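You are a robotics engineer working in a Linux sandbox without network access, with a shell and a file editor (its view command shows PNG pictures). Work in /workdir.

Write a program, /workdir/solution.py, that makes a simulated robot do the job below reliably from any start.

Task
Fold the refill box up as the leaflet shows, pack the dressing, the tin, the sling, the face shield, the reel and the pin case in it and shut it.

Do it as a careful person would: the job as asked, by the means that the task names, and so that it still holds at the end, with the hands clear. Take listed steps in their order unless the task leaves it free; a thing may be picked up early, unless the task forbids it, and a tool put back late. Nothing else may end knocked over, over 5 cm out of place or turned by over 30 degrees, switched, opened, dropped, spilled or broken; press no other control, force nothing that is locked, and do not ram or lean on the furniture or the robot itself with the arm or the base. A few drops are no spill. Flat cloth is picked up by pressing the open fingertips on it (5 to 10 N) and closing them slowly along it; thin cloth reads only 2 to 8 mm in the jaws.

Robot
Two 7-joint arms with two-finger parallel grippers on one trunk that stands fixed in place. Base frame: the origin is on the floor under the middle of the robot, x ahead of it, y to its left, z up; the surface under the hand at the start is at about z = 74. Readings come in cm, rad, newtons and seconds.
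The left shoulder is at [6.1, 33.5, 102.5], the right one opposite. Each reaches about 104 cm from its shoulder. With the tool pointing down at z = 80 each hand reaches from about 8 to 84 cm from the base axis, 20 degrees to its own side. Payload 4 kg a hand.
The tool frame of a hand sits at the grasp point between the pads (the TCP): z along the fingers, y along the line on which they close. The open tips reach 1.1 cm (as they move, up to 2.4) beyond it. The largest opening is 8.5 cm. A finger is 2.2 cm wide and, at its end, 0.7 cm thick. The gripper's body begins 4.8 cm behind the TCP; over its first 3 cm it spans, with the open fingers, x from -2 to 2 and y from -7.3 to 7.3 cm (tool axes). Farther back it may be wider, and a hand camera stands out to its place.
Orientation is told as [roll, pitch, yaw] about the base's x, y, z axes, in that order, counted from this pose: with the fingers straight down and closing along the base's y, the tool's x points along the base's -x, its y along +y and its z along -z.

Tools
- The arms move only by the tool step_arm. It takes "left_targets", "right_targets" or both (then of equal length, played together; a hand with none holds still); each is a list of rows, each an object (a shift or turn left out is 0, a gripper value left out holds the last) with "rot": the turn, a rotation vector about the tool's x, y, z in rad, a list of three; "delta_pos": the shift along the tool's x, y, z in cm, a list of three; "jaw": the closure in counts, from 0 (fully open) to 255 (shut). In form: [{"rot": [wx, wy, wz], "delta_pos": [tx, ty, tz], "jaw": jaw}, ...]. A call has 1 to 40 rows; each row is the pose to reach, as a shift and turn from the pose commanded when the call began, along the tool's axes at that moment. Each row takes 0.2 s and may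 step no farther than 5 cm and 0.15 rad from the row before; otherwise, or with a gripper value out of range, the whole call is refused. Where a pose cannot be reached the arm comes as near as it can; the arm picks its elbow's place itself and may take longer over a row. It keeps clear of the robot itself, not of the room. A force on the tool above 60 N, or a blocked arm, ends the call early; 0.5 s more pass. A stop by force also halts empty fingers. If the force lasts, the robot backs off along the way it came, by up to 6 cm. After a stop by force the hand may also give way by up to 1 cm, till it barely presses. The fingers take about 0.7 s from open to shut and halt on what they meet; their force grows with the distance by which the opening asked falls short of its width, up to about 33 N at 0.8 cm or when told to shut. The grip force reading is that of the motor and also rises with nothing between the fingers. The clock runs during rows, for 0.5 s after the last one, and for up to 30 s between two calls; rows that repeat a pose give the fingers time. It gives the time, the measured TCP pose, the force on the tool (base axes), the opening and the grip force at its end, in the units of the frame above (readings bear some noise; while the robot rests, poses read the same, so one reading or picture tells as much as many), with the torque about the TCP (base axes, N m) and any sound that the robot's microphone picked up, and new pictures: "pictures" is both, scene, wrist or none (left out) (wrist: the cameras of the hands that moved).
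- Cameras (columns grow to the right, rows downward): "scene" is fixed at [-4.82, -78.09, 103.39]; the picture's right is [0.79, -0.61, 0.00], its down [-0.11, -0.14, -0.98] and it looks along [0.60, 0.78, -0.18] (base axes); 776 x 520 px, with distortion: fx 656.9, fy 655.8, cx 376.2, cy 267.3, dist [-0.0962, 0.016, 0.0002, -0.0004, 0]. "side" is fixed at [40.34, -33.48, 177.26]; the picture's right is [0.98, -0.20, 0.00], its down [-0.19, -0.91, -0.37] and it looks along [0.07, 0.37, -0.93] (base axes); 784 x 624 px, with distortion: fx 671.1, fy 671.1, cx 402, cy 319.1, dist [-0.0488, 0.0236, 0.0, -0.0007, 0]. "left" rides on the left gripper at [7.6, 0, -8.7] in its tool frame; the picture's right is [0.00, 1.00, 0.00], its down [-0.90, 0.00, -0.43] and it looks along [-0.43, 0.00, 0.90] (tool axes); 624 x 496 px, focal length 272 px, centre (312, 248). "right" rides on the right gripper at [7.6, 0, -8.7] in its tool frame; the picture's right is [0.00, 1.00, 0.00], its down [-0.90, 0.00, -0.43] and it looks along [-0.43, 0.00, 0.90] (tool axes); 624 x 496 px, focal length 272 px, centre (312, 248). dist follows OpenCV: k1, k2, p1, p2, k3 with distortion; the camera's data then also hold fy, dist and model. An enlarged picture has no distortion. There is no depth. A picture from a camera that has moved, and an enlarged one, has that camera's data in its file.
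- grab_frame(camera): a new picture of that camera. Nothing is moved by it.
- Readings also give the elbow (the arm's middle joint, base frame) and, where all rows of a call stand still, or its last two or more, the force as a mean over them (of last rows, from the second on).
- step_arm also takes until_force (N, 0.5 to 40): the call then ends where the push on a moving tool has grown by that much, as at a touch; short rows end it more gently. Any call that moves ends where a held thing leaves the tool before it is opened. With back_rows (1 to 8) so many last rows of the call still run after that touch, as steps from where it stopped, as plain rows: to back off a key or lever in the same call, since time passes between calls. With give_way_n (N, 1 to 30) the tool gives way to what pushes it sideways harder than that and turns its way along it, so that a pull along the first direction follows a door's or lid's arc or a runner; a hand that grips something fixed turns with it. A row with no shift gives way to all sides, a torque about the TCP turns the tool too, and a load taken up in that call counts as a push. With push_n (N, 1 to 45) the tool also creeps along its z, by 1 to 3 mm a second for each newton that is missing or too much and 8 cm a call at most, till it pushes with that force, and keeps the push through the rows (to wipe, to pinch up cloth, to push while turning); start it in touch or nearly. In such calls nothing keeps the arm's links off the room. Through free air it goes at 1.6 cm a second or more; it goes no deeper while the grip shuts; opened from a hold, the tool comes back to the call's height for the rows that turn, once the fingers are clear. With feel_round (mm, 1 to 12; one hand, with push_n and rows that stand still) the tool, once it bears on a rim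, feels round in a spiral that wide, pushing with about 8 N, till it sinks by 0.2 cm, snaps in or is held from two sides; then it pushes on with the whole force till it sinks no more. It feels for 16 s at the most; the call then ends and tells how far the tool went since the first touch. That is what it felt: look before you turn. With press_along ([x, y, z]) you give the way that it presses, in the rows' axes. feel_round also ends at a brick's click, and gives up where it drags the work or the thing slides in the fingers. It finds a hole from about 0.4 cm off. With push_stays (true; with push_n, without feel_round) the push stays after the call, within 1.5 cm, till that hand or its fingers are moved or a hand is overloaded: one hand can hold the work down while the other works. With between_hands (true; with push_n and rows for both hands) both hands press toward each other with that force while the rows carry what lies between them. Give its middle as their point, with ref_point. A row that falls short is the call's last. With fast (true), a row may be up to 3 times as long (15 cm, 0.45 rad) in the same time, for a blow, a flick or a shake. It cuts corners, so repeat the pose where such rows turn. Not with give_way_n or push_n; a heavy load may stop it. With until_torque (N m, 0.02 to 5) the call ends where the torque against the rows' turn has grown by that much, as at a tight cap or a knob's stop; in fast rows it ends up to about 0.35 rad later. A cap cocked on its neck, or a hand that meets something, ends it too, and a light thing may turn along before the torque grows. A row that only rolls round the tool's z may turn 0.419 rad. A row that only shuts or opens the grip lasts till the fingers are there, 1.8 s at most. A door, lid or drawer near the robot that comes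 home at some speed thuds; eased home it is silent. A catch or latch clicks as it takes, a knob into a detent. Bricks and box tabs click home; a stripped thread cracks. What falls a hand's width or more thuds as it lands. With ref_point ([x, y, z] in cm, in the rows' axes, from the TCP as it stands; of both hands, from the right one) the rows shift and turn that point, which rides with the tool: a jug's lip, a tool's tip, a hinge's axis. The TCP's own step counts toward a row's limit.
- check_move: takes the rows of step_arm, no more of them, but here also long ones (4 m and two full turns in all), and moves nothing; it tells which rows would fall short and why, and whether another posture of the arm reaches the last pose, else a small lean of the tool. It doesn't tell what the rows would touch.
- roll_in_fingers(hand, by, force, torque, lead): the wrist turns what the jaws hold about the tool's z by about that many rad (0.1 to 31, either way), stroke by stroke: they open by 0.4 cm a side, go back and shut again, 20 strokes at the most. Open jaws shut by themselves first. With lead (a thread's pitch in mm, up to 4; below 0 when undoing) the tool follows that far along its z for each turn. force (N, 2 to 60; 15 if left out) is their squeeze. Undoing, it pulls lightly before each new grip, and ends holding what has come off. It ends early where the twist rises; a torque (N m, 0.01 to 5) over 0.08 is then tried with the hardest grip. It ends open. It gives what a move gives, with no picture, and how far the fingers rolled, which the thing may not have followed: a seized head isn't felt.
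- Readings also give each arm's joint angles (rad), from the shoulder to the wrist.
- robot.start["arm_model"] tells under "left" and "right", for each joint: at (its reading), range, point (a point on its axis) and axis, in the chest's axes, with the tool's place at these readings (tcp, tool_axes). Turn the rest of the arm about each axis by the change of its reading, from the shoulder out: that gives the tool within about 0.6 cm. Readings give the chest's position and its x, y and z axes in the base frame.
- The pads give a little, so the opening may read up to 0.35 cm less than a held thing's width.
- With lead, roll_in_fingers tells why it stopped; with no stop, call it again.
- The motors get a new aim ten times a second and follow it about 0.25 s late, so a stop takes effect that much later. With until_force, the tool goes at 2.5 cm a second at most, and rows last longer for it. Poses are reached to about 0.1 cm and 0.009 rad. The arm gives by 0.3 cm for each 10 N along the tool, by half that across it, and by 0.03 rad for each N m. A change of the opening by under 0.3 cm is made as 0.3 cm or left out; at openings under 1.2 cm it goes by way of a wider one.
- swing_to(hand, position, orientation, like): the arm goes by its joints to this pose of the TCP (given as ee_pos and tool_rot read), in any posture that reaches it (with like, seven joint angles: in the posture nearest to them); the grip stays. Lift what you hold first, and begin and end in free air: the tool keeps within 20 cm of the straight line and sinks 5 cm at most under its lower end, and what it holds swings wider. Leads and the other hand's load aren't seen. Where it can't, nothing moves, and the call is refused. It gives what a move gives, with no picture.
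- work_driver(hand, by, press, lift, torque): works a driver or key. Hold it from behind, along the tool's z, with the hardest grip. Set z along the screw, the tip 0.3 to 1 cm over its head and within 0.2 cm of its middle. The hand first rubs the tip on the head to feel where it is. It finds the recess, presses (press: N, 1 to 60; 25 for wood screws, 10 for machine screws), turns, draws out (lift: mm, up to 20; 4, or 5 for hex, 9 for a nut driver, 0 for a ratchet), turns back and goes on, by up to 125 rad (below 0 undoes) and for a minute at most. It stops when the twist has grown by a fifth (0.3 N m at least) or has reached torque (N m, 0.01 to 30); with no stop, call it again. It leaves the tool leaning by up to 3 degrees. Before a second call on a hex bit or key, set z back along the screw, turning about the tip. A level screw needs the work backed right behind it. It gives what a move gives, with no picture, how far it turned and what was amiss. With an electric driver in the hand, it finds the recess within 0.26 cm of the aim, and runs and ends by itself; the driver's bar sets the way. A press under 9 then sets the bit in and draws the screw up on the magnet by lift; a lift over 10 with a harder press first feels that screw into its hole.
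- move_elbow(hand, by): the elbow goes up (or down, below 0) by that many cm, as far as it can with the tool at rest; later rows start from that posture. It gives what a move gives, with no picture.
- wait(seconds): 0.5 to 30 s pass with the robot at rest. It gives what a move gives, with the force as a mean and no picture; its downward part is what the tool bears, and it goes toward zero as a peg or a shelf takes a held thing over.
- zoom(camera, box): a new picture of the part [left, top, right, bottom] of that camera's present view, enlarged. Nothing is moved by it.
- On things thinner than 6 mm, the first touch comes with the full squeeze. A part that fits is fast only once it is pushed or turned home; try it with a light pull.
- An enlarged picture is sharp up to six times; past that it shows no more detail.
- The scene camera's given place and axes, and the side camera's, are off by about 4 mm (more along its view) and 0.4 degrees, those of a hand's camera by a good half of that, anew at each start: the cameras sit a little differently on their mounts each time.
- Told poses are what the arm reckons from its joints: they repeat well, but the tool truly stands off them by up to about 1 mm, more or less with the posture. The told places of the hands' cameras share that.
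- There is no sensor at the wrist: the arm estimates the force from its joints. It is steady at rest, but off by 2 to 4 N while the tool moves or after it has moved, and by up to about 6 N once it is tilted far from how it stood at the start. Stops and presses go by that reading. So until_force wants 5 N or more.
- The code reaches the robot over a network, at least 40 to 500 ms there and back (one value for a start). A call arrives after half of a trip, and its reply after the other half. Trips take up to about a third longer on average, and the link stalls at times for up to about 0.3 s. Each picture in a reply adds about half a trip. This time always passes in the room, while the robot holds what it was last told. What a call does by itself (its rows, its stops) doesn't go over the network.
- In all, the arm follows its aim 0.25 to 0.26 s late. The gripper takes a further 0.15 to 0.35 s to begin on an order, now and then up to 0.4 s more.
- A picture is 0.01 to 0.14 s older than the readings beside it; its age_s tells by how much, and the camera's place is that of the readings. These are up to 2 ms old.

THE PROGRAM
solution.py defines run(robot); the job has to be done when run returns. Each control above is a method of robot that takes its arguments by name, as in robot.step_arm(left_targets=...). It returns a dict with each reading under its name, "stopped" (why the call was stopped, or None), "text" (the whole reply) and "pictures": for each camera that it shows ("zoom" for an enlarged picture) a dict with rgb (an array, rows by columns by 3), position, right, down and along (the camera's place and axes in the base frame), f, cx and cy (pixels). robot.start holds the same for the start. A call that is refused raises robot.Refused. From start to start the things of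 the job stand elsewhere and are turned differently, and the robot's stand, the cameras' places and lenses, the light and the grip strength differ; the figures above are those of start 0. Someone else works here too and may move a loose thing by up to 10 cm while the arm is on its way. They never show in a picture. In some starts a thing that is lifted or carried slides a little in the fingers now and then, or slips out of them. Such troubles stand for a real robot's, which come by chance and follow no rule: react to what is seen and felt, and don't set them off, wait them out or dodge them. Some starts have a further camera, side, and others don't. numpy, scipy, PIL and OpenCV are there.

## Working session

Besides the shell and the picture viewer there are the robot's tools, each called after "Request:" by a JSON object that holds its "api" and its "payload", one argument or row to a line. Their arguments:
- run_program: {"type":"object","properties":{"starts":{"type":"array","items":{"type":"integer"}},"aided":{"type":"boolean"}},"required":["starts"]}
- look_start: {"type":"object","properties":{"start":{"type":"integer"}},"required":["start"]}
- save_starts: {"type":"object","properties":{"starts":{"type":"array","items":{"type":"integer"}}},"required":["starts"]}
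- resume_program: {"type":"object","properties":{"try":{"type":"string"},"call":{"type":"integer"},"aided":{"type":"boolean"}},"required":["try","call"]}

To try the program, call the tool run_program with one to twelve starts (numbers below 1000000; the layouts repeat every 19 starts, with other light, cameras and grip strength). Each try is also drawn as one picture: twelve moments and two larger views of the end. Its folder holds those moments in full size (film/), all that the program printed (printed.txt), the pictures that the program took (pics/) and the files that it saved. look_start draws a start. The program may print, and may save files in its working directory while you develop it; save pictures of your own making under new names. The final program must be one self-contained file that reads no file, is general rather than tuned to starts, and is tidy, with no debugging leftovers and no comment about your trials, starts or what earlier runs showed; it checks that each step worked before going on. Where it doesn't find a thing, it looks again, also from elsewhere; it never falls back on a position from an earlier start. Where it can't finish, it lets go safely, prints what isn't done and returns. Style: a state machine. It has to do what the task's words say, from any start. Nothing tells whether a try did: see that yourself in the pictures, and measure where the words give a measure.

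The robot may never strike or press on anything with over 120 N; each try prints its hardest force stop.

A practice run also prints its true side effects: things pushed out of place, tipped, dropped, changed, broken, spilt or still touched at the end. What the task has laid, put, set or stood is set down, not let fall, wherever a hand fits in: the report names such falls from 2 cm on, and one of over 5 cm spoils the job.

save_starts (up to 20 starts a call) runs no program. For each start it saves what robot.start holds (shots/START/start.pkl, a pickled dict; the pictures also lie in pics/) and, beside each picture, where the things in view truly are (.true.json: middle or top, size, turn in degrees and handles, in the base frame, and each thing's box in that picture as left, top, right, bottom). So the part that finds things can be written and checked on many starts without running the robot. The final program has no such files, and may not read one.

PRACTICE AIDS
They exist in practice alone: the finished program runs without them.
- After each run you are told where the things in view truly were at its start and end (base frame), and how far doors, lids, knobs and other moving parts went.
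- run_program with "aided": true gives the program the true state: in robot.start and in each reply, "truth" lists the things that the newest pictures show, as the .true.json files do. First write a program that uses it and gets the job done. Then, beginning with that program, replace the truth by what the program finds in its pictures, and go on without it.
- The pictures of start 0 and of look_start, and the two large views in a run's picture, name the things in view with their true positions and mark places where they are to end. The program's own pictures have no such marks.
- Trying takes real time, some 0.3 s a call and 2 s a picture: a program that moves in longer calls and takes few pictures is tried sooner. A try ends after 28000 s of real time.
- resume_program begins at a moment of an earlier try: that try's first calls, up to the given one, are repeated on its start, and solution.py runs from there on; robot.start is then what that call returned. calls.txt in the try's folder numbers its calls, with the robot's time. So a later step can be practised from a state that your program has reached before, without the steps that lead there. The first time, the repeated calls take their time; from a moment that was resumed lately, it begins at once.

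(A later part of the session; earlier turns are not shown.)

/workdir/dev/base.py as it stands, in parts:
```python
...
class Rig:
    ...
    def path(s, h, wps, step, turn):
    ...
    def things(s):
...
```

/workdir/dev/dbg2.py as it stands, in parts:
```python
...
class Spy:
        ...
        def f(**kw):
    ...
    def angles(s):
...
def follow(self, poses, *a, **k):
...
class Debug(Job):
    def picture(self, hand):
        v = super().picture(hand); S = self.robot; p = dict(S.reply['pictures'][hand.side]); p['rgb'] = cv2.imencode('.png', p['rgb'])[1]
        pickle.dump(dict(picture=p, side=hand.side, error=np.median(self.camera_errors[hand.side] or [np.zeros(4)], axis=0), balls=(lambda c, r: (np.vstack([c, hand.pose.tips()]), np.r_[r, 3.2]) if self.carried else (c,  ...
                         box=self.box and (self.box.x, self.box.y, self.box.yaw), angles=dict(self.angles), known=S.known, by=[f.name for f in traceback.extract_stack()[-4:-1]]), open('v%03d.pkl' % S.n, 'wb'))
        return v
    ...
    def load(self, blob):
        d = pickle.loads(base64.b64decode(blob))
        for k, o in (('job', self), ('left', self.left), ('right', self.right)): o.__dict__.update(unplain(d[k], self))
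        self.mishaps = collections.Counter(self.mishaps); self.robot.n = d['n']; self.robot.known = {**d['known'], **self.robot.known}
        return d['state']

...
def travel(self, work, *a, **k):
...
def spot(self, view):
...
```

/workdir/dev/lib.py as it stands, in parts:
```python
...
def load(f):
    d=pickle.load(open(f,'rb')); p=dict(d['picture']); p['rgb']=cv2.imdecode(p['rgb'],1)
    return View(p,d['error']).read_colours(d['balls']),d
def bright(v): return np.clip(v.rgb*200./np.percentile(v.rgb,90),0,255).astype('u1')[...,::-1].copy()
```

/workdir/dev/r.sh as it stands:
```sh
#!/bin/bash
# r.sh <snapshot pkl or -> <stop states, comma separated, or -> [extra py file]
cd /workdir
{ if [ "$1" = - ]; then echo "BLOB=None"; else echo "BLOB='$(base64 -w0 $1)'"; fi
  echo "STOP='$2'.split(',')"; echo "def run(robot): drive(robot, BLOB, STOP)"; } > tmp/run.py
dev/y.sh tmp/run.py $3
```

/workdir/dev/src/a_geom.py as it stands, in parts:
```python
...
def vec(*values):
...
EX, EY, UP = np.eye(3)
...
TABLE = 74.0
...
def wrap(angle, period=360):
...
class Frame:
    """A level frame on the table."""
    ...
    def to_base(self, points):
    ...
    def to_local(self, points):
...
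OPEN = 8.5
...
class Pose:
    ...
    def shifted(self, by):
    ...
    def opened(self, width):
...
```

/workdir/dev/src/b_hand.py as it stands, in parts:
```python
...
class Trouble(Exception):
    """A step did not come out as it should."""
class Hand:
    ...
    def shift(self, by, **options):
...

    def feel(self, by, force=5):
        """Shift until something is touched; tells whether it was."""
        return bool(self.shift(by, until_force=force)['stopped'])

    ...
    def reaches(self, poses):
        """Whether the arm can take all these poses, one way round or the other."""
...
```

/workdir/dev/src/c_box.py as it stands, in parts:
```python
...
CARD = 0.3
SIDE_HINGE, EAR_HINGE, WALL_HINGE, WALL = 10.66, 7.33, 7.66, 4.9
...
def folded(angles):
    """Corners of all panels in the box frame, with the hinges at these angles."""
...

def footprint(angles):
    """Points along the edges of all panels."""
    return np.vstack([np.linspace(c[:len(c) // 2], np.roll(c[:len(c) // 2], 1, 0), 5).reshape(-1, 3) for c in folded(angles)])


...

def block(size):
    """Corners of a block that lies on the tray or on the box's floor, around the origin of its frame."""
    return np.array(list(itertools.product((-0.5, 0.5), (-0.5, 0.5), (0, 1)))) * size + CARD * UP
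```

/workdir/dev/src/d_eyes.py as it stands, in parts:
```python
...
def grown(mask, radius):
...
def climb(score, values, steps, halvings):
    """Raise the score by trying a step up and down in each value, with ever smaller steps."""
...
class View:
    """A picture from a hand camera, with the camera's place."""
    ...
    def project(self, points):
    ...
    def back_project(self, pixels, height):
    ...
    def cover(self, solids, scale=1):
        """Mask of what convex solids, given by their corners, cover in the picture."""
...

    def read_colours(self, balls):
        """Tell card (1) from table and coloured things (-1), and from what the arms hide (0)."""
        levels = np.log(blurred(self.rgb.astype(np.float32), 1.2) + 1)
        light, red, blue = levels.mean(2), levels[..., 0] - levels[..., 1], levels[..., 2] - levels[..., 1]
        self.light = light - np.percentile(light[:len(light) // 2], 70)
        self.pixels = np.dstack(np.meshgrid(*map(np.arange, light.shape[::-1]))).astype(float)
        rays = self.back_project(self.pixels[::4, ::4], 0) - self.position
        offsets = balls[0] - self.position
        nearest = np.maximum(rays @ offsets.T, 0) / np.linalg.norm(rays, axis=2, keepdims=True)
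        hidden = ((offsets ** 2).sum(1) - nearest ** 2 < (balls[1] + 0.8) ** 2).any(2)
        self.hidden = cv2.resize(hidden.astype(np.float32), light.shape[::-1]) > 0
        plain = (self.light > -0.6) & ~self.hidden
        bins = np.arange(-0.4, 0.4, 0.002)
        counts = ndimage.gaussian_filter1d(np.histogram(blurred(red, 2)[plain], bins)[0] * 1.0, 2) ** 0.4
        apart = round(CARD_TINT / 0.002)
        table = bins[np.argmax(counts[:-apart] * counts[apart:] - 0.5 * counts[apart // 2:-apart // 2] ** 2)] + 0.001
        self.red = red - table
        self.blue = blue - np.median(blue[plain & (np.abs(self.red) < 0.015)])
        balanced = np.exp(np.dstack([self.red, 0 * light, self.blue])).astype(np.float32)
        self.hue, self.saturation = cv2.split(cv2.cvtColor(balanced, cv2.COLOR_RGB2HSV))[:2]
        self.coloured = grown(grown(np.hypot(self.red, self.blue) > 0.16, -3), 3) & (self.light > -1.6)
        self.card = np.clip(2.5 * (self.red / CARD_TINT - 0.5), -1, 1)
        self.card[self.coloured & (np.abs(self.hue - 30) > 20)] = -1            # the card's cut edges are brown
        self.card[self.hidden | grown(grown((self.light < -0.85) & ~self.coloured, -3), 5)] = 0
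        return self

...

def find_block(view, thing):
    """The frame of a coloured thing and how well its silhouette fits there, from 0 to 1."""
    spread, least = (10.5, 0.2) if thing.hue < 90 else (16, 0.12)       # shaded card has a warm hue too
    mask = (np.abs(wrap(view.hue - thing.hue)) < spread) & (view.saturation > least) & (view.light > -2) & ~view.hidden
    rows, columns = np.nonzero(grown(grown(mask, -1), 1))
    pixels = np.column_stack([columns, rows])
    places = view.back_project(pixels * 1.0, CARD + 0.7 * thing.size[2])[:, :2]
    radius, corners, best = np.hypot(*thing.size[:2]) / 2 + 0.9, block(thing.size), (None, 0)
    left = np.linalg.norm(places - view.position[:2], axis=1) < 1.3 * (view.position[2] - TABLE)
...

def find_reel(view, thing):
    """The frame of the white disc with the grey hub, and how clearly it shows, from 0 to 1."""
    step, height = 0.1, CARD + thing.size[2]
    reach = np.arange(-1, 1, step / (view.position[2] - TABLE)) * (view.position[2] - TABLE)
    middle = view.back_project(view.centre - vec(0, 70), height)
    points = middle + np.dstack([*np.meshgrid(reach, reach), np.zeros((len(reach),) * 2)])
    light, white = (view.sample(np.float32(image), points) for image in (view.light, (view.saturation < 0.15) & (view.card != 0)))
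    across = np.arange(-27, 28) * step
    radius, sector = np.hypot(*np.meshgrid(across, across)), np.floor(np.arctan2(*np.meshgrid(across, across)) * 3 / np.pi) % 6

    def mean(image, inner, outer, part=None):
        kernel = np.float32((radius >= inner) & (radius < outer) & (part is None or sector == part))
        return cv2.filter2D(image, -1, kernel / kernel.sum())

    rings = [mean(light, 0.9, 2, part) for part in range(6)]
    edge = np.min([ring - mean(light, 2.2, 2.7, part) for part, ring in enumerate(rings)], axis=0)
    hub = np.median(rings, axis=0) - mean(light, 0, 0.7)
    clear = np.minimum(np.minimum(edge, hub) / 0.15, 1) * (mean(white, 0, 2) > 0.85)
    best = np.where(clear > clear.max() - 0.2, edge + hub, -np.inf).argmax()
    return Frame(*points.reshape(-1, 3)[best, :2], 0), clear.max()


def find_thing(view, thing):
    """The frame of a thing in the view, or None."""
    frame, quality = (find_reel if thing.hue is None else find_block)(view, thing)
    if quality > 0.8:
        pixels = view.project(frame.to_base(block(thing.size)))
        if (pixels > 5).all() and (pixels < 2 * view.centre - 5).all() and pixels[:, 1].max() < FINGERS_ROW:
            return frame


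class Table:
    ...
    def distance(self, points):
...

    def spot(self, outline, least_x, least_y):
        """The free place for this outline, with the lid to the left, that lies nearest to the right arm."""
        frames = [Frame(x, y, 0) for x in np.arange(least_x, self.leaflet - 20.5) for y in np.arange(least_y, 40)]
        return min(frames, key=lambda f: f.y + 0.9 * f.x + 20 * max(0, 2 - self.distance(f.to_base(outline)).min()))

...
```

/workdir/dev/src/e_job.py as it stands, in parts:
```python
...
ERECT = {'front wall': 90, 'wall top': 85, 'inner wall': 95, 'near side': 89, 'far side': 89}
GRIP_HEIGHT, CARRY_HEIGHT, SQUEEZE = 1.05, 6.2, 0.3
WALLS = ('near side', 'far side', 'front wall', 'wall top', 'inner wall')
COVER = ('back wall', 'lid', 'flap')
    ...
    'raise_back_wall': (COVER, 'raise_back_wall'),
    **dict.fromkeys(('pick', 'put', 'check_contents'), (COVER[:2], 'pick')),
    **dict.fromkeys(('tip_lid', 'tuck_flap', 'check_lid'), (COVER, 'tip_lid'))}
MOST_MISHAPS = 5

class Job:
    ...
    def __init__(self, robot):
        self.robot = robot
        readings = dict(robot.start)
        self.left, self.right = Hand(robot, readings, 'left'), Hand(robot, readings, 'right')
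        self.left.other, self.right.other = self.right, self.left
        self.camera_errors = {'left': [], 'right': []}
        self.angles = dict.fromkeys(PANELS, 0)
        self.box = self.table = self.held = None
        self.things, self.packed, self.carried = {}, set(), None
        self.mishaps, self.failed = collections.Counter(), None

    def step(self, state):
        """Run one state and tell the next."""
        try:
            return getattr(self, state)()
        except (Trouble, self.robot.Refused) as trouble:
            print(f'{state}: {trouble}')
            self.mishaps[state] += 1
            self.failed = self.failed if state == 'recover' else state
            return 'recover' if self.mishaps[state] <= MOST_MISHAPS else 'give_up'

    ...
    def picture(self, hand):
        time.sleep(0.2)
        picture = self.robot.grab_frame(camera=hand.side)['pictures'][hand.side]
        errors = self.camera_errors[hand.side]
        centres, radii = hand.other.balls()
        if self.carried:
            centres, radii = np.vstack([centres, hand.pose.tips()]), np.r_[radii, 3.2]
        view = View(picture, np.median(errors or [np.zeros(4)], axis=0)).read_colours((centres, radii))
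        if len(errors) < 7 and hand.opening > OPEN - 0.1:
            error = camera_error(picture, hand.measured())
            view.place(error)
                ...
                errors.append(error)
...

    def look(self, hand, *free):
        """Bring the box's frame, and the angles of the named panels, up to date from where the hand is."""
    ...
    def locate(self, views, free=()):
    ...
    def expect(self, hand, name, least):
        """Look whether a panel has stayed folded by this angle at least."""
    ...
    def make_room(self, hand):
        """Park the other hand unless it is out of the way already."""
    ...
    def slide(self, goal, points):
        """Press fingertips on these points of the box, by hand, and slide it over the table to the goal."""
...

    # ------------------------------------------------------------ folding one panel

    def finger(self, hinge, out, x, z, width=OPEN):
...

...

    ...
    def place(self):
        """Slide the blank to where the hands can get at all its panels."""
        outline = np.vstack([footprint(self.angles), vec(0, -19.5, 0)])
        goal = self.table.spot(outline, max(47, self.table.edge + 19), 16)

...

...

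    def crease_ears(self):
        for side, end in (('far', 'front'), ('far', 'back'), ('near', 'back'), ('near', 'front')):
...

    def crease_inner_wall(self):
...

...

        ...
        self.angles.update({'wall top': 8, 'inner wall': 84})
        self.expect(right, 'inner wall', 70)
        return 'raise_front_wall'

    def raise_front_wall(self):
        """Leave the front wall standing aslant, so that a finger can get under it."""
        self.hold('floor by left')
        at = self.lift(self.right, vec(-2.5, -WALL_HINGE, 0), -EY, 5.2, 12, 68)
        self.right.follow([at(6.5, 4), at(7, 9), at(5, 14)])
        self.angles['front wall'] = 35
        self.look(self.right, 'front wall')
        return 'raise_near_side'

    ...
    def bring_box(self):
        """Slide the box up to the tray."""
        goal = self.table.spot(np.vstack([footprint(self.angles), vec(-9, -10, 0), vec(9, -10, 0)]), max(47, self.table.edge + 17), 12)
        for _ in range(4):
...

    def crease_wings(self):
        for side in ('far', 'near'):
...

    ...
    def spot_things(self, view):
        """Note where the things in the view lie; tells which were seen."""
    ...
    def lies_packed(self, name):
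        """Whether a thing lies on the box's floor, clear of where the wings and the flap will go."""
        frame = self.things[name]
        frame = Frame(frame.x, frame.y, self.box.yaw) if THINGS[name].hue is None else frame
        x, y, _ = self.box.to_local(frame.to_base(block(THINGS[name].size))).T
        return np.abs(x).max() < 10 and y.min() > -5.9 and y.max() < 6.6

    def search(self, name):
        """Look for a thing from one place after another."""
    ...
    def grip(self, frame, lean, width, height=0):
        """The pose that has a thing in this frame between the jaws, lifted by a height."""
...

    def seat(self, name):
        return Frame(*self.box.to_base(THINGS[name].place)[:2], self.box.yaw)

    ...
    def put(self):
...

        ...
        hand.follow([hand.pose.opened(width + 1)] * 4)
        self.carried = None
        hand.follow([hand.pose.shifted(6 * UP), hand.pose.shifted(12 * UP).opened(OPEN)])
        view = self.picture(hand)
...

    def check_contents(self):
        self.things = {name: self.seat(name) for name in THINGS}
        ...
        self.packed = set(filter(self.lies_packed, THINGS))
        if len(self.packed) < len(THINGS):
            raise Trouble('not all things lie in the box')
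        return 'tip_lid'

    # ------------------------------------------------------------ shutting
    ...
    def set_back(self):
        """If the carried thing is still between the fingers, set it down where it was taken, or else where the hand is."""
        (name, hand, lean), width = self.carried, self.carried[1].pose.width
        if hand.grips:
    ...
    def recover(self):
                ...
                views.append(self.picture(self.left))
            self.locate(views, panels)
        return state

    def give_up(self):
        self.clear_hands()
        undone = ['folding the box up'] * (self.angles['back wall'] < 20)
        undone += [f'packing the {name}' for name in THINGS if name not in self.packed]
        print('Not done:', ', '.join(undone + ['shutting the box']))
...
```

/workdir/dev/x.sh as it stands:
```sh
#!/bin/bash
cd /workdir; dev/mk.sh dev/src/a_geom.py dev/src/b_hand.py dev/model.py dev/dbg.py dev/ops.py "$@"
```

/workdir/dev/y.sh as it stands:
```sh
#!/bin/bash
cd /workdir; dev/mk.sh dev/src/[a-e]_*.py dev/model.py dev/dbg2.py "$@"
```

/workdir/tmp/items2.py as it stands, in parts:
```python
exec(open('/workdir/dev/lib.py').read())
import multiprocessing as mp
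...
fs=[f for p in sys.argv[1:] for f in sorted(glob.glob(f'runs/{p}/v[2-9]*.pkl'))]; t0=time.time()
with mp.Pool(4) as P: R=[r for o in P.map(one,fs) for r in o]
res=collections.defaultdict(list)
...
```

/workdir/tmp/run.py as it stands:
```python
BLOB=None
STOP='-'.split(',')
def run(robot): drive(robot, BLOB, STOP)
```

View /workdir/tmp/a.png

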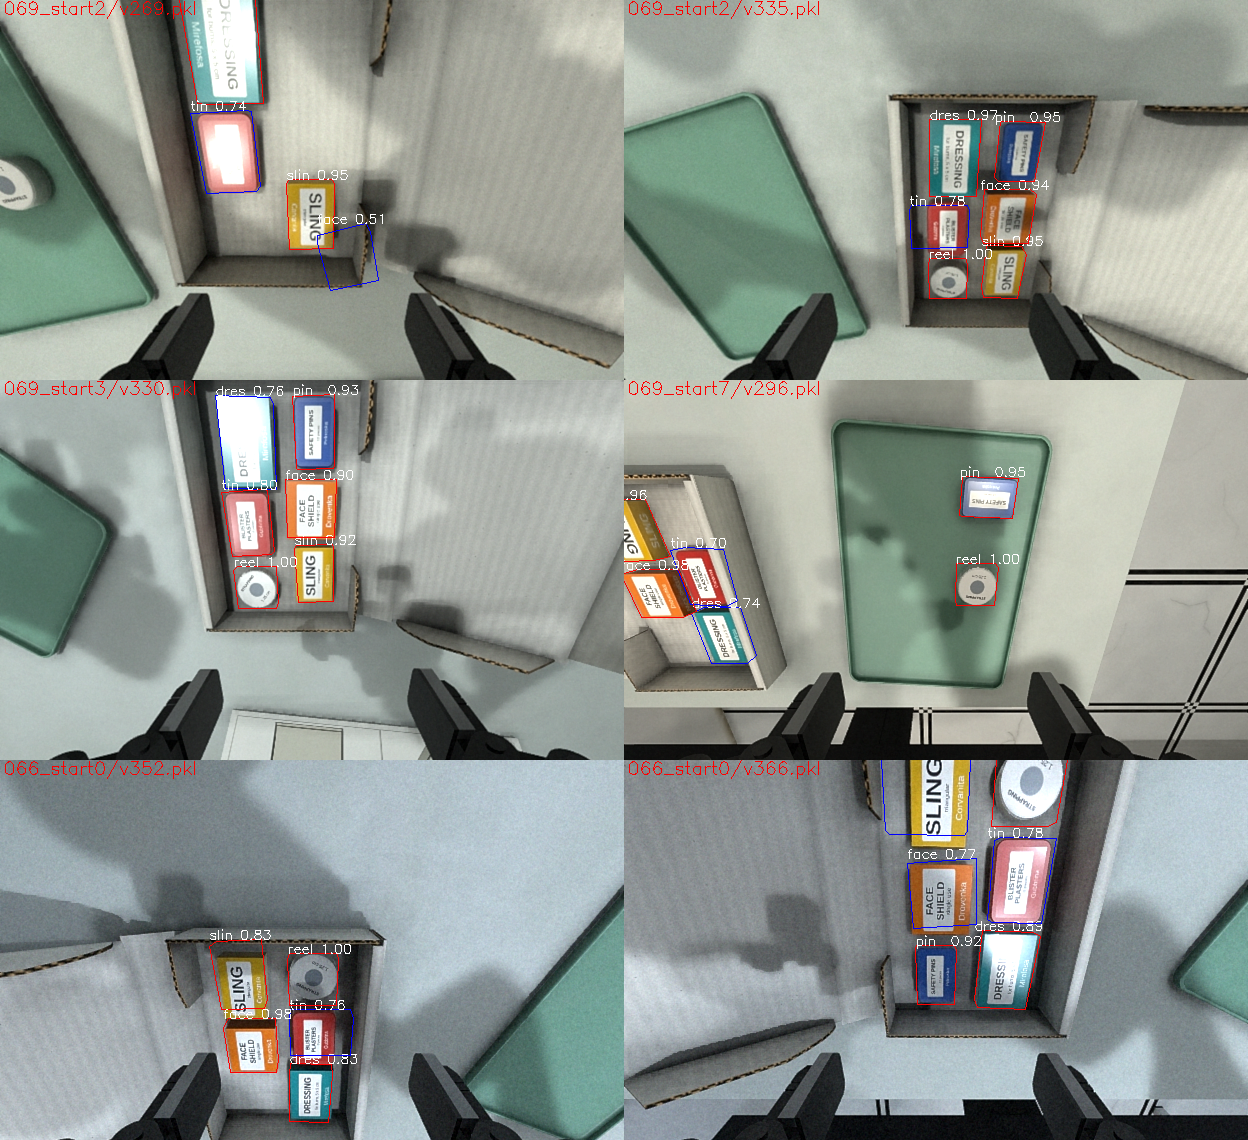

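```bash
cd /workdir && cp -r dev/src dev/src_069 && python3 - <<'P'
import re
p='dev/src/d_eyes.py'; s=open(p).read()
a=s.index('def find_block'); b=s.index('def find_reel')
s=s[:a]+'''def match_block(view, solid, pixels, rough):
    """Fit a block to pixels of its colour: they have to span its top, and may show on its sides."""
    def faces(values):
        corners = Frame(*values).to_base(solid)
        return corners, corners[1::2]

    def covered(values):
        return sum(np.count_nonzero(view.cover([corners])[pixels[:, 1], pixels[:, 0]]) for corners in faces(values))

    def likeness(values):
        whole, top = (cv2.convexHull(np.float32(view.project(corners))) for corners in faces(values))
        return (cv2.intersectConvexConvex(whole, blob)[0] / max(cv2.contourArea(blob), 1)
                * cv2.intersectConvexConvex(top, blob)[0] / max(cv2.contourArea(top), 1))

    def best_fit(score, start, steps, halvings):
        return max((climb(score, start + more * UP, steps, halvings) for more in (0, 90)), key=lambda fit: fit[1])

    rough = best_fit(covered, rough, [0.6, 0.6, 8], 1)[0]
    own = pixels[grown(view.cover(faces(rough)), 3)[pixels[:, 1], pixels[:, 0]]]
    if len(own) < 0.6 * len(pixels):
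        return None, 0
    blob = cv2.convexHull(np.float32(own))
    values, quality = best_fit(likeness, rough, [0.3, 0.3, 4], 3)
    return Frame(*values), quality * (len(own) > 0.25 * cv2.contourArea(blob))


def find_block(view, thing):
    """The frame of a coloured thing and how well it fits there, from 0 to 1."""
    spread, least = (9, 0.2) if thing.hue < 90 else (16, 0.12)          # shaded card has a warm hue too
    mask = (np.abs(wrap(view.hue - thing.hue)) < spread) & (view.saturation > least) & (view.light > -2) & ~view.hidden
    pixels = np.argwhere(grown(grown(mask, -1), 1))[:, ::-1]
    places = view.back_project(pixels * 1.0, CARD + thing.size[2])[:, :2]
    radius, best = np.hypot(*thing.size[:2]) / 2 + 0.9, (None, 0)
    left = np.linalg.norm(places - view.position[:2], axis=1) < 1.3 * (view.position[2] - TABLE)
    for _ in range(3):
        if left.sum() < 40:
            break
        seeds = places[left][::left.sum() // 150 + 1]
        middle = seeds[(np.linalg.norm(seeds[:, None] - seeds, axis=2) < radius).sum(1).argmax()]
        for _ in range(3):
            near = left & (np.linalg.norm(places - middle, axis=1) < radius)
            middle, _, yaw = cv2.minAreaRect(np.float32(places[near]))
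        left &= ~near
        best = max(best, match_block(view, block(thing.size), pixels[near], vec(*middle, yaw)), key=lambda found: found[1])
    return best


'''+s[b:]
s=s.replace('''    def read_colours(self, balls):
        """Tell card (1) from table and coloured things (-1), and from what the arms hide (0)."""''','''    def read_colours(self, balls, casts=()):
        """Tell card (1) from table and coloured things (-1), and from what the balls hide (0).

        casts tells how red the table has looked in this camera's earlier pictures."""''')
s=s.replace('''        bins = np.arange(-0.4, 0.4, 0.002)
''','''        bins = np.arange(-0.3, 0.3, 0.002)
''')
s=s.replace('''        table = bins[np.argmax(counts[:-apart] * counts[apart:] - 0.5 * counts[apart // 2:-apart // 2] ** 2)] + 0.001
        self.red = red - table
        self.blue = blue - np.median(blue[plain & (np.abs(self.red) < 0.015)])
''','''        pairs = counts[:-apart] * counts[apart:] - 0.5 * counts[apart // 2:-apart // 2] ** 2
        if len(casts) > 2:
            pairs[np.abs(bins[:len(pairs)] - np.median(casts)) > 0.007] = -np.inf
        self.cast = bins[pairs.argmax()] + 0.001
        self.red = red - self.cast
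        self.blue = blue - np.median(blue[plain & (np.abs(self.red) < 0.015)])
''')
open(p,'w').write(s)
p='dev/lib.py'; s=open(p).read()
s=s.replace("    return View(p,d['error']).read_colours(d['balls']),d","""    import os
    if 'casts' not in d:
        key=os.path.dirname(f),d['side']
        if key not in CASTS:
            CASTS[key]=[]
            for g in sorted(glob.glob(key[0]+'/v*.pkl')):
                e=pickle.load(open(g,'rb'))
                if e['side']==d['side'] and len(CASTS[key])<3: q=dict(e['picture']); q['rgb']=cv2.imdecode(q['rgb'],1); CASTS[key].append(View(q,e['error']).read_colours(e['balls']).cast)
        d['casts']=CASTS[key]
    return View(p,d['error']).read_colours(d['balls'],d['casts']),d
CASTS={}""")
open(p,'w').write(s)
p='dev/dbg2.py'; s=open(p).read()
s=s.replace("pickle.dump(dict(picture=p, side=hand.side,","pickle.dump(dict(picture=p, side=hand.side, casts=self.casts[hand.side][:-1],")
open(p,'w').write(s)
P
sed -i 's/mp.Pool(4)/mp.Pool(2)/' tmp/items2.py; python3 tmp/items2.py '069_*' 066_start0 2>&1 | tail -40; python3 tmp/items.py
```

```text
069_start2/v291.pkl tin True False 0.67 [ -0.06   0.64 -12.96]
069_start2/v307.pkl dressing True False 0.78 [ 0.01  0.76 -3.33]
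069_start3/v330.pkl dressing True False 0.77 [ 0.15  0.16 -2.58]
069_start4/v252.pkl face shield True False 0.99 [ 0.1  -0.21  0.67]
069_start4/v347.pkl dressing True False 0.76 [ 0.17  0.25 -0.78]
tin 56 [0.96 0.03 0.06 0.43] 0.92 [0.97 0.11 0.13 1.07]
sling 60 [0.97 0.05 0.06 0.34] 0.91 [0.99 0.11 0.14 1.02]
face shield 59 [0.97 0.06 0.06 0.34] 0.89 [0.99 0.11 0.25 0.79]
reel 60 [1.   0.04 0.05 0.  ] 0.9 [1.   0.1  0.14 0.  ]
pin case 58 [0.97 0.03 0.07 0.32] 0.93 [0.98 0.11 0.13 1.04]
dressing 45 [0.96 0.08 0.08 0.34] 0.91 [0.99 0.13 0.12 1.01]
31.1813702583313
2 left face shield True 0.97 [ 0.11 -0.22 89.87] [ 71.76 187.73]
4 right sling False 0.76 [ 0.16 -1.98  2.44] [620.19  89.95]
5 left face shield False 0.87 [0.73 1.42 2.69] [  9.98 137.45]
12 left sling False 0.91 [ 0.56  0.81 -1.07] [ 18.91 225.07]
12 left face shield False 0.90 [ 0.7   1.26 89.64] [ 12.75 167.94]
13 left face shield True 0.95 [ -0.01  -0.09 -89.58] [167.16 214.26]
17 left dressing False 0.92 [  0.5    1.07 -18.18] [ 13.89 191.02]
dressing 24 [0.96 0.13 0.16 0.45] 0.8771690844136936 [0.98 0.27 0.36 1.19]
tin 25 [0.97 0.06 0.19 0.55] 0.9422486855757894 [0.97 0.18 0.28 1.35]
sling 27 [0.98 0.08 0.09 0.55] 0.9601555154685685 [0.99 0.21 0.23 1.05]
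face shield 28 [0.98 0.06 0.13 0.66] 0.9201228392062861 [0.99 0.22 0.24 1.97]
reel 31 [1.   0.09 0.12 0.  ] 1.0 [1.   0.18 0.27 0.  ]
pin case 27 [0.97 0.05 0.13 0.69] 0.9534438282271194 [0.98 0.19 0.23 1.43]
20.998038291931152
```

```bash
cd /workdir && python3 - <<'P'
p='dev/src/e_job.py'; s=open(p).read()
def rep(a,b,n=1):
    global s
    assert s.count(a)>=1,a
    s=s.replace(a,b,n)
def between(a,b,new):
    global s
    i=s.index(a); j=s.index(b,i); s=s[:i]+new+s[j:]
rep("GRIP_HEIGHT, CARRY_HEIGHT, SQUEEZE = 1.05, 6.2, 0.3\n","GRIP_HEIGHT, CARRY_HEIGHT, FINGER_ROOM = 1.05, 6.2, 0.55\n")
rep("('pick', 'put', 'check_contents')","('pick', 'move_aside', 'put', 'check_contents')")
rep("MOST_MISHAPS = 5","MOST_TRIES = 8")
rep("<= MOST_MISHAPS","< MOST_TRIES")
rep("""        self.camera_errors = {'left': [], 'right': []}
""","""        self.camera_errors, self.casts = {'left': [], 'right': []}, {'left': [], 'right': []}
""")
rep("self.box = self.table = self.held = None","self.box = self.spot = self.table = self.held = None")
rep("self.mishaps, self.failed = collections.Counter(), None","self.mishaps, self.picks, self.failed = collections.Counter(), collections.Counter(), None")
rep("""        errors = self.camera_errors[hand.side]
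""","""        errors, casts = self.camera_errors[hand.side], self.casts[hand.side]
""")
rep(""".read_colours((centres, radii))
""",""".read_colours((centres, radii), casts)
        casts.append(view.cast)
""")
rep("""    # ------------------------------------------------------------ folding one panel
""","""    def move_box(self, goal, slack, choices=(((0, 23), (0, 1)),)):
        \"\"\"Bring the box to the goal, by the pair of points for the left and the right hand that suits them best.\"\"\"
        def strain(pair):
            left, right = (np.array([f.to_base(vec(*point, 0)) for f in (self.box, goal)]) for point in pair)
            reach = np.linalg.norm([left - self.left.arm.shoulder, right - self.right.arm.shoulder] * vec(1, 1, 0), axis=2)
            return sum(np.maximum(excess, 0).sum() for excess in (
                reach - 64, 5 * (28 - reach), 5 * (self.table.edge + 3 - right[:, 0]), 2 * (right[:, 1] - left[:, 1] + 10)))

        for _ in range(4):
            if self.box.distance(goal) > slack:
                self.slide(goal, dict(zip((self.left, self.right), min(choices, key=strain))))
        if self.box.distance(goal) > slack + 1:
            raise Trouble('the box does not follow the hands')
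        self.spot = goal

    def free_spot(self, beside, least_y):
        \"\"\"The best place for the box as it is folded now, with room for a finger at these points beside it.\"\"\"
        return self.table.spot(np.vstack([footprint(self.angles), [(x, y, 0) for x, y in beside]]), least_y)

    # ------------------------------------------------------------ folding one panel
""")
between("        outline = np.vstack([footprint(self.angles), vec(0, -19.5, 0)])","    def crease_ears",'''        goal = self.free_spot([(0, -18.9)], 16)
        reach = np.linalg.norm((goal.origin - self.right.arm.shoulder)[:2])
        self.move_box(goal, 1.8 if reach < 77 else 0.9, [((-12 * s, 21), (13 * s, -10)) for s in (1, -1)])
        return 'crease_ears'

''')
rep("""        self.expect(right, 'inner wall', 70)
        return 'raise_front_wall'
""","""        self.expect(right, 'inner wall', 70)
        return 'draw_nearer'

    def draw_nearer(self):
        \"\"\"The blank is shorter now; if it lies far from the right arm, use the room that this has made.\"\"\"
        goal = self.free_spot([(-12, -15), (-2, -15)], 24)
        if goal.y < self.box.y - 2.5:
            self.move_box(goal, 1.8)
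        return 'raise_front_wall'
""")
rep("self.look(self.right, 'front wall')\n        return 'raise_near_side'","self.expect(self.right, 'front wall', 20)\n        return 'raise_near_side'")
between("        goal = self.table.spot(np.vstack([footprint(self.angles), vec(-9","    def crease_wings",'''        self.move_box(self.free_spot([(-9, -10), (9, -10)], 12), 2.5)
        return 'crease_wings'

''')
between("    def seat(self, name):","    def check_contents",'''    def clearance(self, name, points):
        """How far the points lie from the box's walls and from the things other than the named one."""
        gaps = [outside(points, frame, THINGS[other]) for other, frame in self.things.items() if other != name]
        return np.min(gaps + [np.abs(outside(points, self.box, INSIDE))], axis=0)

    def finger_room(self, name, frame, width):
        return self.clearance(name, frame.to_base(fingers_beside(width))).min()

    def roomiest(self, name, frame, reach):
        """The place for a thing, within this reach of the frame, that leaves enough room for it and for the fingers."""
        size = THINGS[name].size
        points = frame.to_base(np.vstack([rim(block(size)[[0, 2, 6, 4]]), fingers_beside(size[1])]))
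        shifts = np.array(list(itertools.product(*[np.linspace(-reach, reach, 11)] * 2, [0])))
        room = np.minimum(self.clearance(name, points + shifts[:, None]), 0.7)
        best = shifts[np.argmax(room.min(1) + room.mean(1) - 0.1 * np.linalg.norm(shifts, axis=1))]
        return Frame(*(frame.origin + best)[:2], frame.yaw)

    def seat(self, name):
        return Frame(*self.box.to_base(THINGS[name].place)[:2], self.box.yaw)

    def grasp(self, name):
        """The frame and the width at which to grip a thing: by its sides if the fingers fit there, else by its ends."""
        frame, (length, width, _) = self.things[name], THINGS[name].size
        ways = [(frame.yaw, width), (frame.yaw + 90, length)]
        if THINGS[name].round:
            ways = [(self.box.yaw + more, width) for more in (0, 30, -30, 60, -60, 90)]
        grasps = [(Frame(frame.x, frame.y, yaw), width) for yaw, width in ways]
        return max(grasps, key=lambda grasp: min(self.finger_room(name, *grasp), FINGER_ROOM))

    def porter(self, name, frame):
        """A hand, and a lean of it, that reaches both a thing in this frame and its place in the box."""
        for lean in (0, 12, -12, 25, -25):
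            for hand in (self.right, self.left):
                if all(hand.reaches([self.grip(end, way, OPEN, height) for height in (0, 11)])
                       for end, way in ((frame, lean), (self.seat(name), -abs(lean)))):
                    return hand, lean
        raise Trouble(f'the {name} is out of reach')

    def settle(self, hand, goal, slack):
        """Lower the hand to a pose, or until it meets something no more than the slack above it."""
        if hand.feel(goal.p + slack * UP - hand.pose.p, 10, carrying=bool(self.carried)):
            raise Trouble(f'the {hand.side} hand does not get down')
        hand.feel(-slack * UP, 6)

    def unhand(self, hand):
        """Open the fingers just enough to leave the thing, and rise to where it can be seen."""
        hand.follow([hand.pose.opened(hand.pose.width + 1)] * 4)
        self.carried = None
        hand.follow([hand.pose.shifted(6 * UP), hand.pose.shifted(12 * UP).opened(OPEN)])

    def pick(self):
        """Take the next thing that is not in the box yet. One that keeps failing waits for the others."""
        name = min((name for name in THINGS if name not in self.packed), key=lambda name: self.picks[name] // 3, default=None)
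        if name is None:
            return 'check_contents'
        if self.picks[name] > MOST_TRIES:
            return 'give_up'
        self.picks[name] += 1
        if name not in self.things:
            self.search(name)
        for _ in range(4):
            aim = self.grasp(name)[0]
            hand, lean = self.porter(name, aim)
            self.make_room(hand)
            hand.travel([self.grip(aim, lean, OPEN, 11), self.grip(aim, lean, OPEN)])
            if name not in self.spot_things(self.picture(hand)):
                self.search(name)
            elif np.linalg.norm(self.things[name].origin - aim.origin) < 1.5:
                break
        else:
            raise Trouble(f'the {name} does not lie still')
        frame, width = self.grasp(name)
        frame = Frame(frame.x, frame.y, aim.yaw + wrap(frame.yaw - aim.yaw, 180))
        opening = width + 2 * np.clip(self.finger_room(name, frame, width) - 0.15, 0.35, 0.85)
        hand.travel([self.grip(frame, lean, opening, 5.5), self.grip(frame, lean, opening)], height=9)
        self.settle(hand, self.grip(frame, lean, opening), 0.5)
        self.carried = name, hand, lean, frame
        for less in (-0.15, 0.3, 0.7):          # a thing that is nearly square may lie the other way round
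            hand.follow([hand.pose.opened(width - less)] * 4)
            if hand.grips:
                return 'put' if width == THINGS[name].size[1] else 'move_aside'
        raise Trouble(f'the {name} is not between the fingers')

    def move_aside(self):
        """Shift a thing that is held by its ends away from its neighbours, so that it can be taken by its sides."""
        name, hand = self.carried[:2]
        goal = self.roomiest(name, self.things[name], 2.5)
        hand.shift(0.3 * UP, carrying=True)
        hand.feel(goal.origin - self.things[name].origin, 10)
        hand.shift(-0.3 * UP)
        self.things[name] = goal
        self.unhand(hand)
        return 'pick'

    def put(self):
        """Set the carried thing down at its place in the box."""
        name, hand, lean, _ = self.carried

        def at(height):
            return self.grip(self.roomiest(name, self.seat(name), 0.8), -abs(lean), hand.pose.width, height)

        hand.shift(CARRY_HEIGHT * UP, step=2.5, carrying=True)
        hand.travel([at(CARRY_HEIGHT), at(0)], height=9, either_way=not lean, carrying=True)
        self.look(hand)
        hand.follow([at(CARRY_HEIGHT)], carrying=True)
        if not hand.grips:
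            raise Trouble(f'the {name} has slipped from the fingers')
        self.settle(hand, at(-0.9), 1.7)
        self.unhand(hand)
        view = self.picture(hand)
        self.locate([view])
        if name not in self.spot_things(view):
            self.search(name)
        astray = np.linalg.norm(self.things[name].origin - self.seat(name).origin) > 1.2 and self.picks[name] < 5
        if self.lies_packed(name) and not astray:
            self.packed.add(name)
        return 'pick'

''')
rep("""        frame = Frame(frame.x, frame.y, self.box.yaw) if THINGS[name].hue is None else frame
""","""        frame = Frame(frame.x, frame.y, self.box.yaw) if THINGS[name].round else frame
""")
rep("""        if len(self.packed) < len(THINGS):
            raise Trouble('not all things lie in the box')
        return 'tip_lid'
""","""        return 'tip_lid' if len(self.packed) == len(THINGS) else 'pick'
""")
between("        (name, hand, lean), width = self.carried","        self.carried = None\n        del",'''        name, hand, lean, frame = self.carried
        if hand.grips:
            with contextlib.suppress(Trouble, self.robot.Refused):
                if np.linalg.norm((hand.pose.p - frame.origin)[:2]) > 2:
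                    hand.travel([self.grip(frame, lean, hand.pose.width, CARRY_HEIGHT)], height=9, carrying=True)
            hand.feel(UP * (TABLE + 1 - hand.pose.p[2]), 6)
''')
rep("""            self.locate(views, panels)
        return state
""","""            self.locate(views, panels)
            if self.spot and self.angles['back wall'] < 20:
                self.move_box(self.spot, 3.5)
        return state
""")
rep("""        undone = ['folding the box up'] * (self.angles['back wall'] < 20)
""","""        undone = ['folding the box up'] if self.angles['back wall'] < 20 else []
""")
open(p,'w').write(s)

p='dev/src/c_box.py'; s=open(p).read()
between("def footprint","def block",'''def rim(corners):
    """Points along the edges of a polygon."""
    return np.linspace(corners, np.roll(corners, 1, 0), 5).reshape(-1, 3)


def footprint(angles):
    return np.vstack([rim(corners[:len(corners) // 2]) for corners in folded(angles)])


# The hue is in degrees, the place in the box frame.
Thing = collections.namedtuple('Thing', 'size hue place round', defaults=(None, None, False))
THINGS = {'dressing': Thing(vec(6.6, 4.4, 1.8), 186, vec(-6.0, -2.5, 0)),
          'tin': Thing(vec(5.8, 4.0, 1.8), 1, vec(1.2, -2.8, 0)),
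          'sling': Thing(vec(5.6, 3.8, 2.0), 43, vec(6.1, 3.4, 0)),
          'face shield': Thing(vec(5.0, 4.6, 1.9), 22, vec(-0.3, 3.3, 0)),
          'reel': Thing(vec(4.2, 4.2, 1.7), None, vec(7.2, -2.6, 0), True),
          'pin case': Thing(vec(5.0, 3.4, 1.7), 222, vec(-6.5, 3.6, 0))}
INSIDE = Thing(vec(20.2, 13.8, WALL))


''')
s+='''

def outside(points, frame, thing):
    """How far the points lie outside a thing's outline, seen from above; below 0 inside it."""
    radius = thing.size[0] / 2 * thing.round
    over = np.abs(frame.to_local(points)[..., :2]) - thing.size[:2] / 2 + radius
    return np.linalg.norm(np.maximum(over, 0), axis=-1) + np.minimum(over.max(-1), 0) - radius


def fingers_beside(width):
    """Points on the backs of two fingertips that hold a thing of this width, in its frame."""
    return np.array([(x, s * (width / 2 + 0.8), 0) for x in np.linspace(-1.1, 1.1, 5) for s in (-1, 1)])
'''
open(p,'w').write(s)

p='dev/src/d_eyes.py'; s=open(p).read()
rep("(find_reel if thing.hue is None else find_block)","(find_reel if thing.round else find_block)")
rep("def spot(self, outline, least_x, least_y):","def spot(self, outline, least_y):")
rep("np.arange(least_x, self.leaflet - 20.5) for y in np.arange(least_y, 40)]","np.arange(max(47, self.edge + 18), self.leaflet - 20.5)\n                  for y in np.arange(least_y, 40)]")
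open(p,'w').write(s)
p='dev/src/b_hand.py'; s=open(p).read()
rep("def feel(self, by, force=5):","def feel(self, by, force=5, **options):")
rep("self.shift(by, until_force=force)","self.shift(by, until_force=force, **options)")
open(p,'w').write(s)
p='dev/dbg2.py'; s=open(p).read()
rep("self.mishaps = collections.Counter(self.mishaps);","self.mishaps = collections.Counter(self.mishaps); self.picks = collections.Counter(self.picks); self.spot = self.spot or (self.table and self.box);")
open(p,'w').write(s)
P
grep -h "STATE raise_near" runs/069*/log.txt | cut -c1-150;  grep -E "STATE (pick|put)" runs/069_start5/log.txt | head -3 | cut -c1-40; cat dev/mk.sh
```

```text
[95] STATE raise_near_side t=190 FW=35 IW=85 RBE=89 RFE=89 WT=9 box=47.5,19.9,-1
[93] STATE raise_near_side t=185 FW=34 IW=85 RBE=89 RFE=90 WT=10 box=46.9,17.3,-2
[107] STATE raise_near_side t=230 FW=35 IW=85 RBE=89 RFE=89 WT=9 box=47.5,16.9,-1
[95] STATE raise_near_side t=167 FW=33 IW=84 RBE=88 RFE=88 WT=11 box=47.1,25.7,-2
[106] STATE raise_near_side t=189 FW=34 IW=85 RBE=88 RFE=88 WT=8 box=49.6,16.7,-1
[226] STATE pick t=409 FW=89 IW=91 LFE=9
[245] STATE pick t=439 FW=89 IW=91 LFE=9
[265] STATE pick t=469 FW=89 IW=91 LFE=9
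#!/bin/bash
cd /workdir; cat "$@" > solution.py; python3 -c "import ast;ast.parse(open('/workdir/solution.py').read())"
```

```bash
cd /workdir && dev/r.sh runs/069_start5/s226.pkl - && echo ok
```

```text
ok
```

Request:
{"api": "resume_program", "payload": {
  "try": "069_start5",
  "call": 226,
  "aided": true
}}

```text
start 5: the program ran to its end; ended at 631 s after 140 calls; force stops 0; side effects: none; picture: runs/070_start5/film.png
truly, at the start (base frame, cm): refill box middle [46.8, 22.5, 74.1], turned -16.0 degrees; dressing middle [50.6, -3.7, 75.3], turned -14.0 degrees; refill box inside top [46.8, 22.7, 74.3], turned -16.0 degrees; tin middle [41.5, -1.1, 75.3], turned -21.0 degrees; sling middle [48.3, -12.0, 75.4], turned -11.0 degrees; face shield middle [45.9, -20.2, 75.3], turned -19.0 degrees; reel middle [39.2, -9.4, 75.2], turned -18.0 degrees; pin case middle [36.9, -17.7, 75.2], turned -15.0 degrees; refill box right side middle [59.4, 19.0, 74.1], turned to 0.0 degrees (shut 90.0, open 0.0); refill box front wall middle [44.0, 12.8, 74.1], turned to -0.0 degrees (shut 90.0, open 0.0); refill box right front ear middle [56.6, 9.1, 74.1], turned to -0.0 degrees (shut 90.0, open 0.0); refill box wall top middle [43.3, 10.1, 74.1], turned to -0.0 degrees (shut 90.0, open 0.0); refill tray middle [43.7, -10.7, 74.6], turned -16.0 degrees; refill box back wall middle [49.5, 32.3, 74.1], turned to -0.0 degrees (shut 90.0, open 0.0); refill box inner wall middle [42.5, 7.4, 74.1], turned to -0.0 degrees (shut 90.0, open 0.0); refill box right back ear middle [62.1, 28.7, 74.1], turned to 0.0 degrees (shut 90.0, open 0.0)
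truly, at the end (base frame, cm): refill box middle [47.9, 17.5, 74.1], turned -1.0 degrees; dressing middle [41.9, 14.9, 75.2], turned -1.0 degrees; refill box inside top [47.9, 17.7, 74.3], turned -1.0 degrees; tin middle [49.1, 14.4, 75.2], turned 0.0 degrees; sling middle [48.2, -12.1, 75.4], turned -11.0 degrees; face shield middle [47.5, 20.4, 75.2], turned -2.0 degrees; reel middle [55.0, 14.7, 75.1], turned -16.0 degrees; pin case middle [41.5, 20.8, 75.1], turned 0.0 degrees; refill box wall top middle [47.8, 10.2, 79.1], turned to 87.7 degrees (shut 90.0, open 0.0); refill box inner wall middle [47.8, 10.5, 76.7], turned to 91.4 degrees (shut 90.0, open 0.0); refill box front wall middle [47.8, 9.8, 76.6], turned to 89.4 degrees (shut 90.0, open 0.0); refill box left front ear middle [40.1, 10.3, 76.6], turned to 89.6 degrees (shut 90.0, open 0.0); refill tray middle [43.7, -10.7, 74.6], turned -16.0 degrees; refill box right front ear middle [55.6, 10.1, 76.6], turned to 89.6 degrees (shut 90.0, open 0.0); refill box left side middle [37.2, 17.6, 76.6], turned to 89.1 degrees (shut 90.0, open 0.0); refill box right side middle [58.6, 17.4, 76.6], turned to 89.1 degrees (shut 90.0, open 0.0)
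truly, parts that move: refill box right side turns from 90 (shut) to 0 (open) degrees: 0 at the start, 0 to 92 on the way, 89.1 at the end; refill box front wall turns from 90 (shut) to 0 (open) degrees: -0 at the start, -0 to 90.7 on the way, 89.4 at the end; refill box right front ear turns from 90 (shut) to 0 (open) degrees: -0 at the start, -0 to 172 on the way, 89.6 at the end; refill box wall top turns from 90 (shut) to 0 (open) degrees: -0 at the start, -0 to 89.7 on the way, 87.7 at the end; refill box back wall turns from 90 (shut) to 0 (open) degrees: -0 at the start, -0.1 to 36.8 on the way, 36.3 at the end; refill box inner wall turns from 90 (shut) to 0 (open) degrees: -0 at the start, -0 to 154.3 on the way, 91.4 at the end; refill box right back ear turns from 90 (shut) to 0 (open) degrees: 0 at the start, 0 to 172 on the way, 88.2 at the end; refill box left front ear turns from 90 (shut) to 0 (open) degrees: -0 at the start, -0 to 172 on the way, 89.6 at the end
pick: the dressing is not between the fingers
pick: no free way for the left hand
pick: no free way for the left hand
pick: no free way for the left hand
pick: no free way for the left hand
pick: no free way for the left hand
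pick: no free way for the left hand
pick: no free way for the left hand
Not done: packing the sling, shutting the box
```

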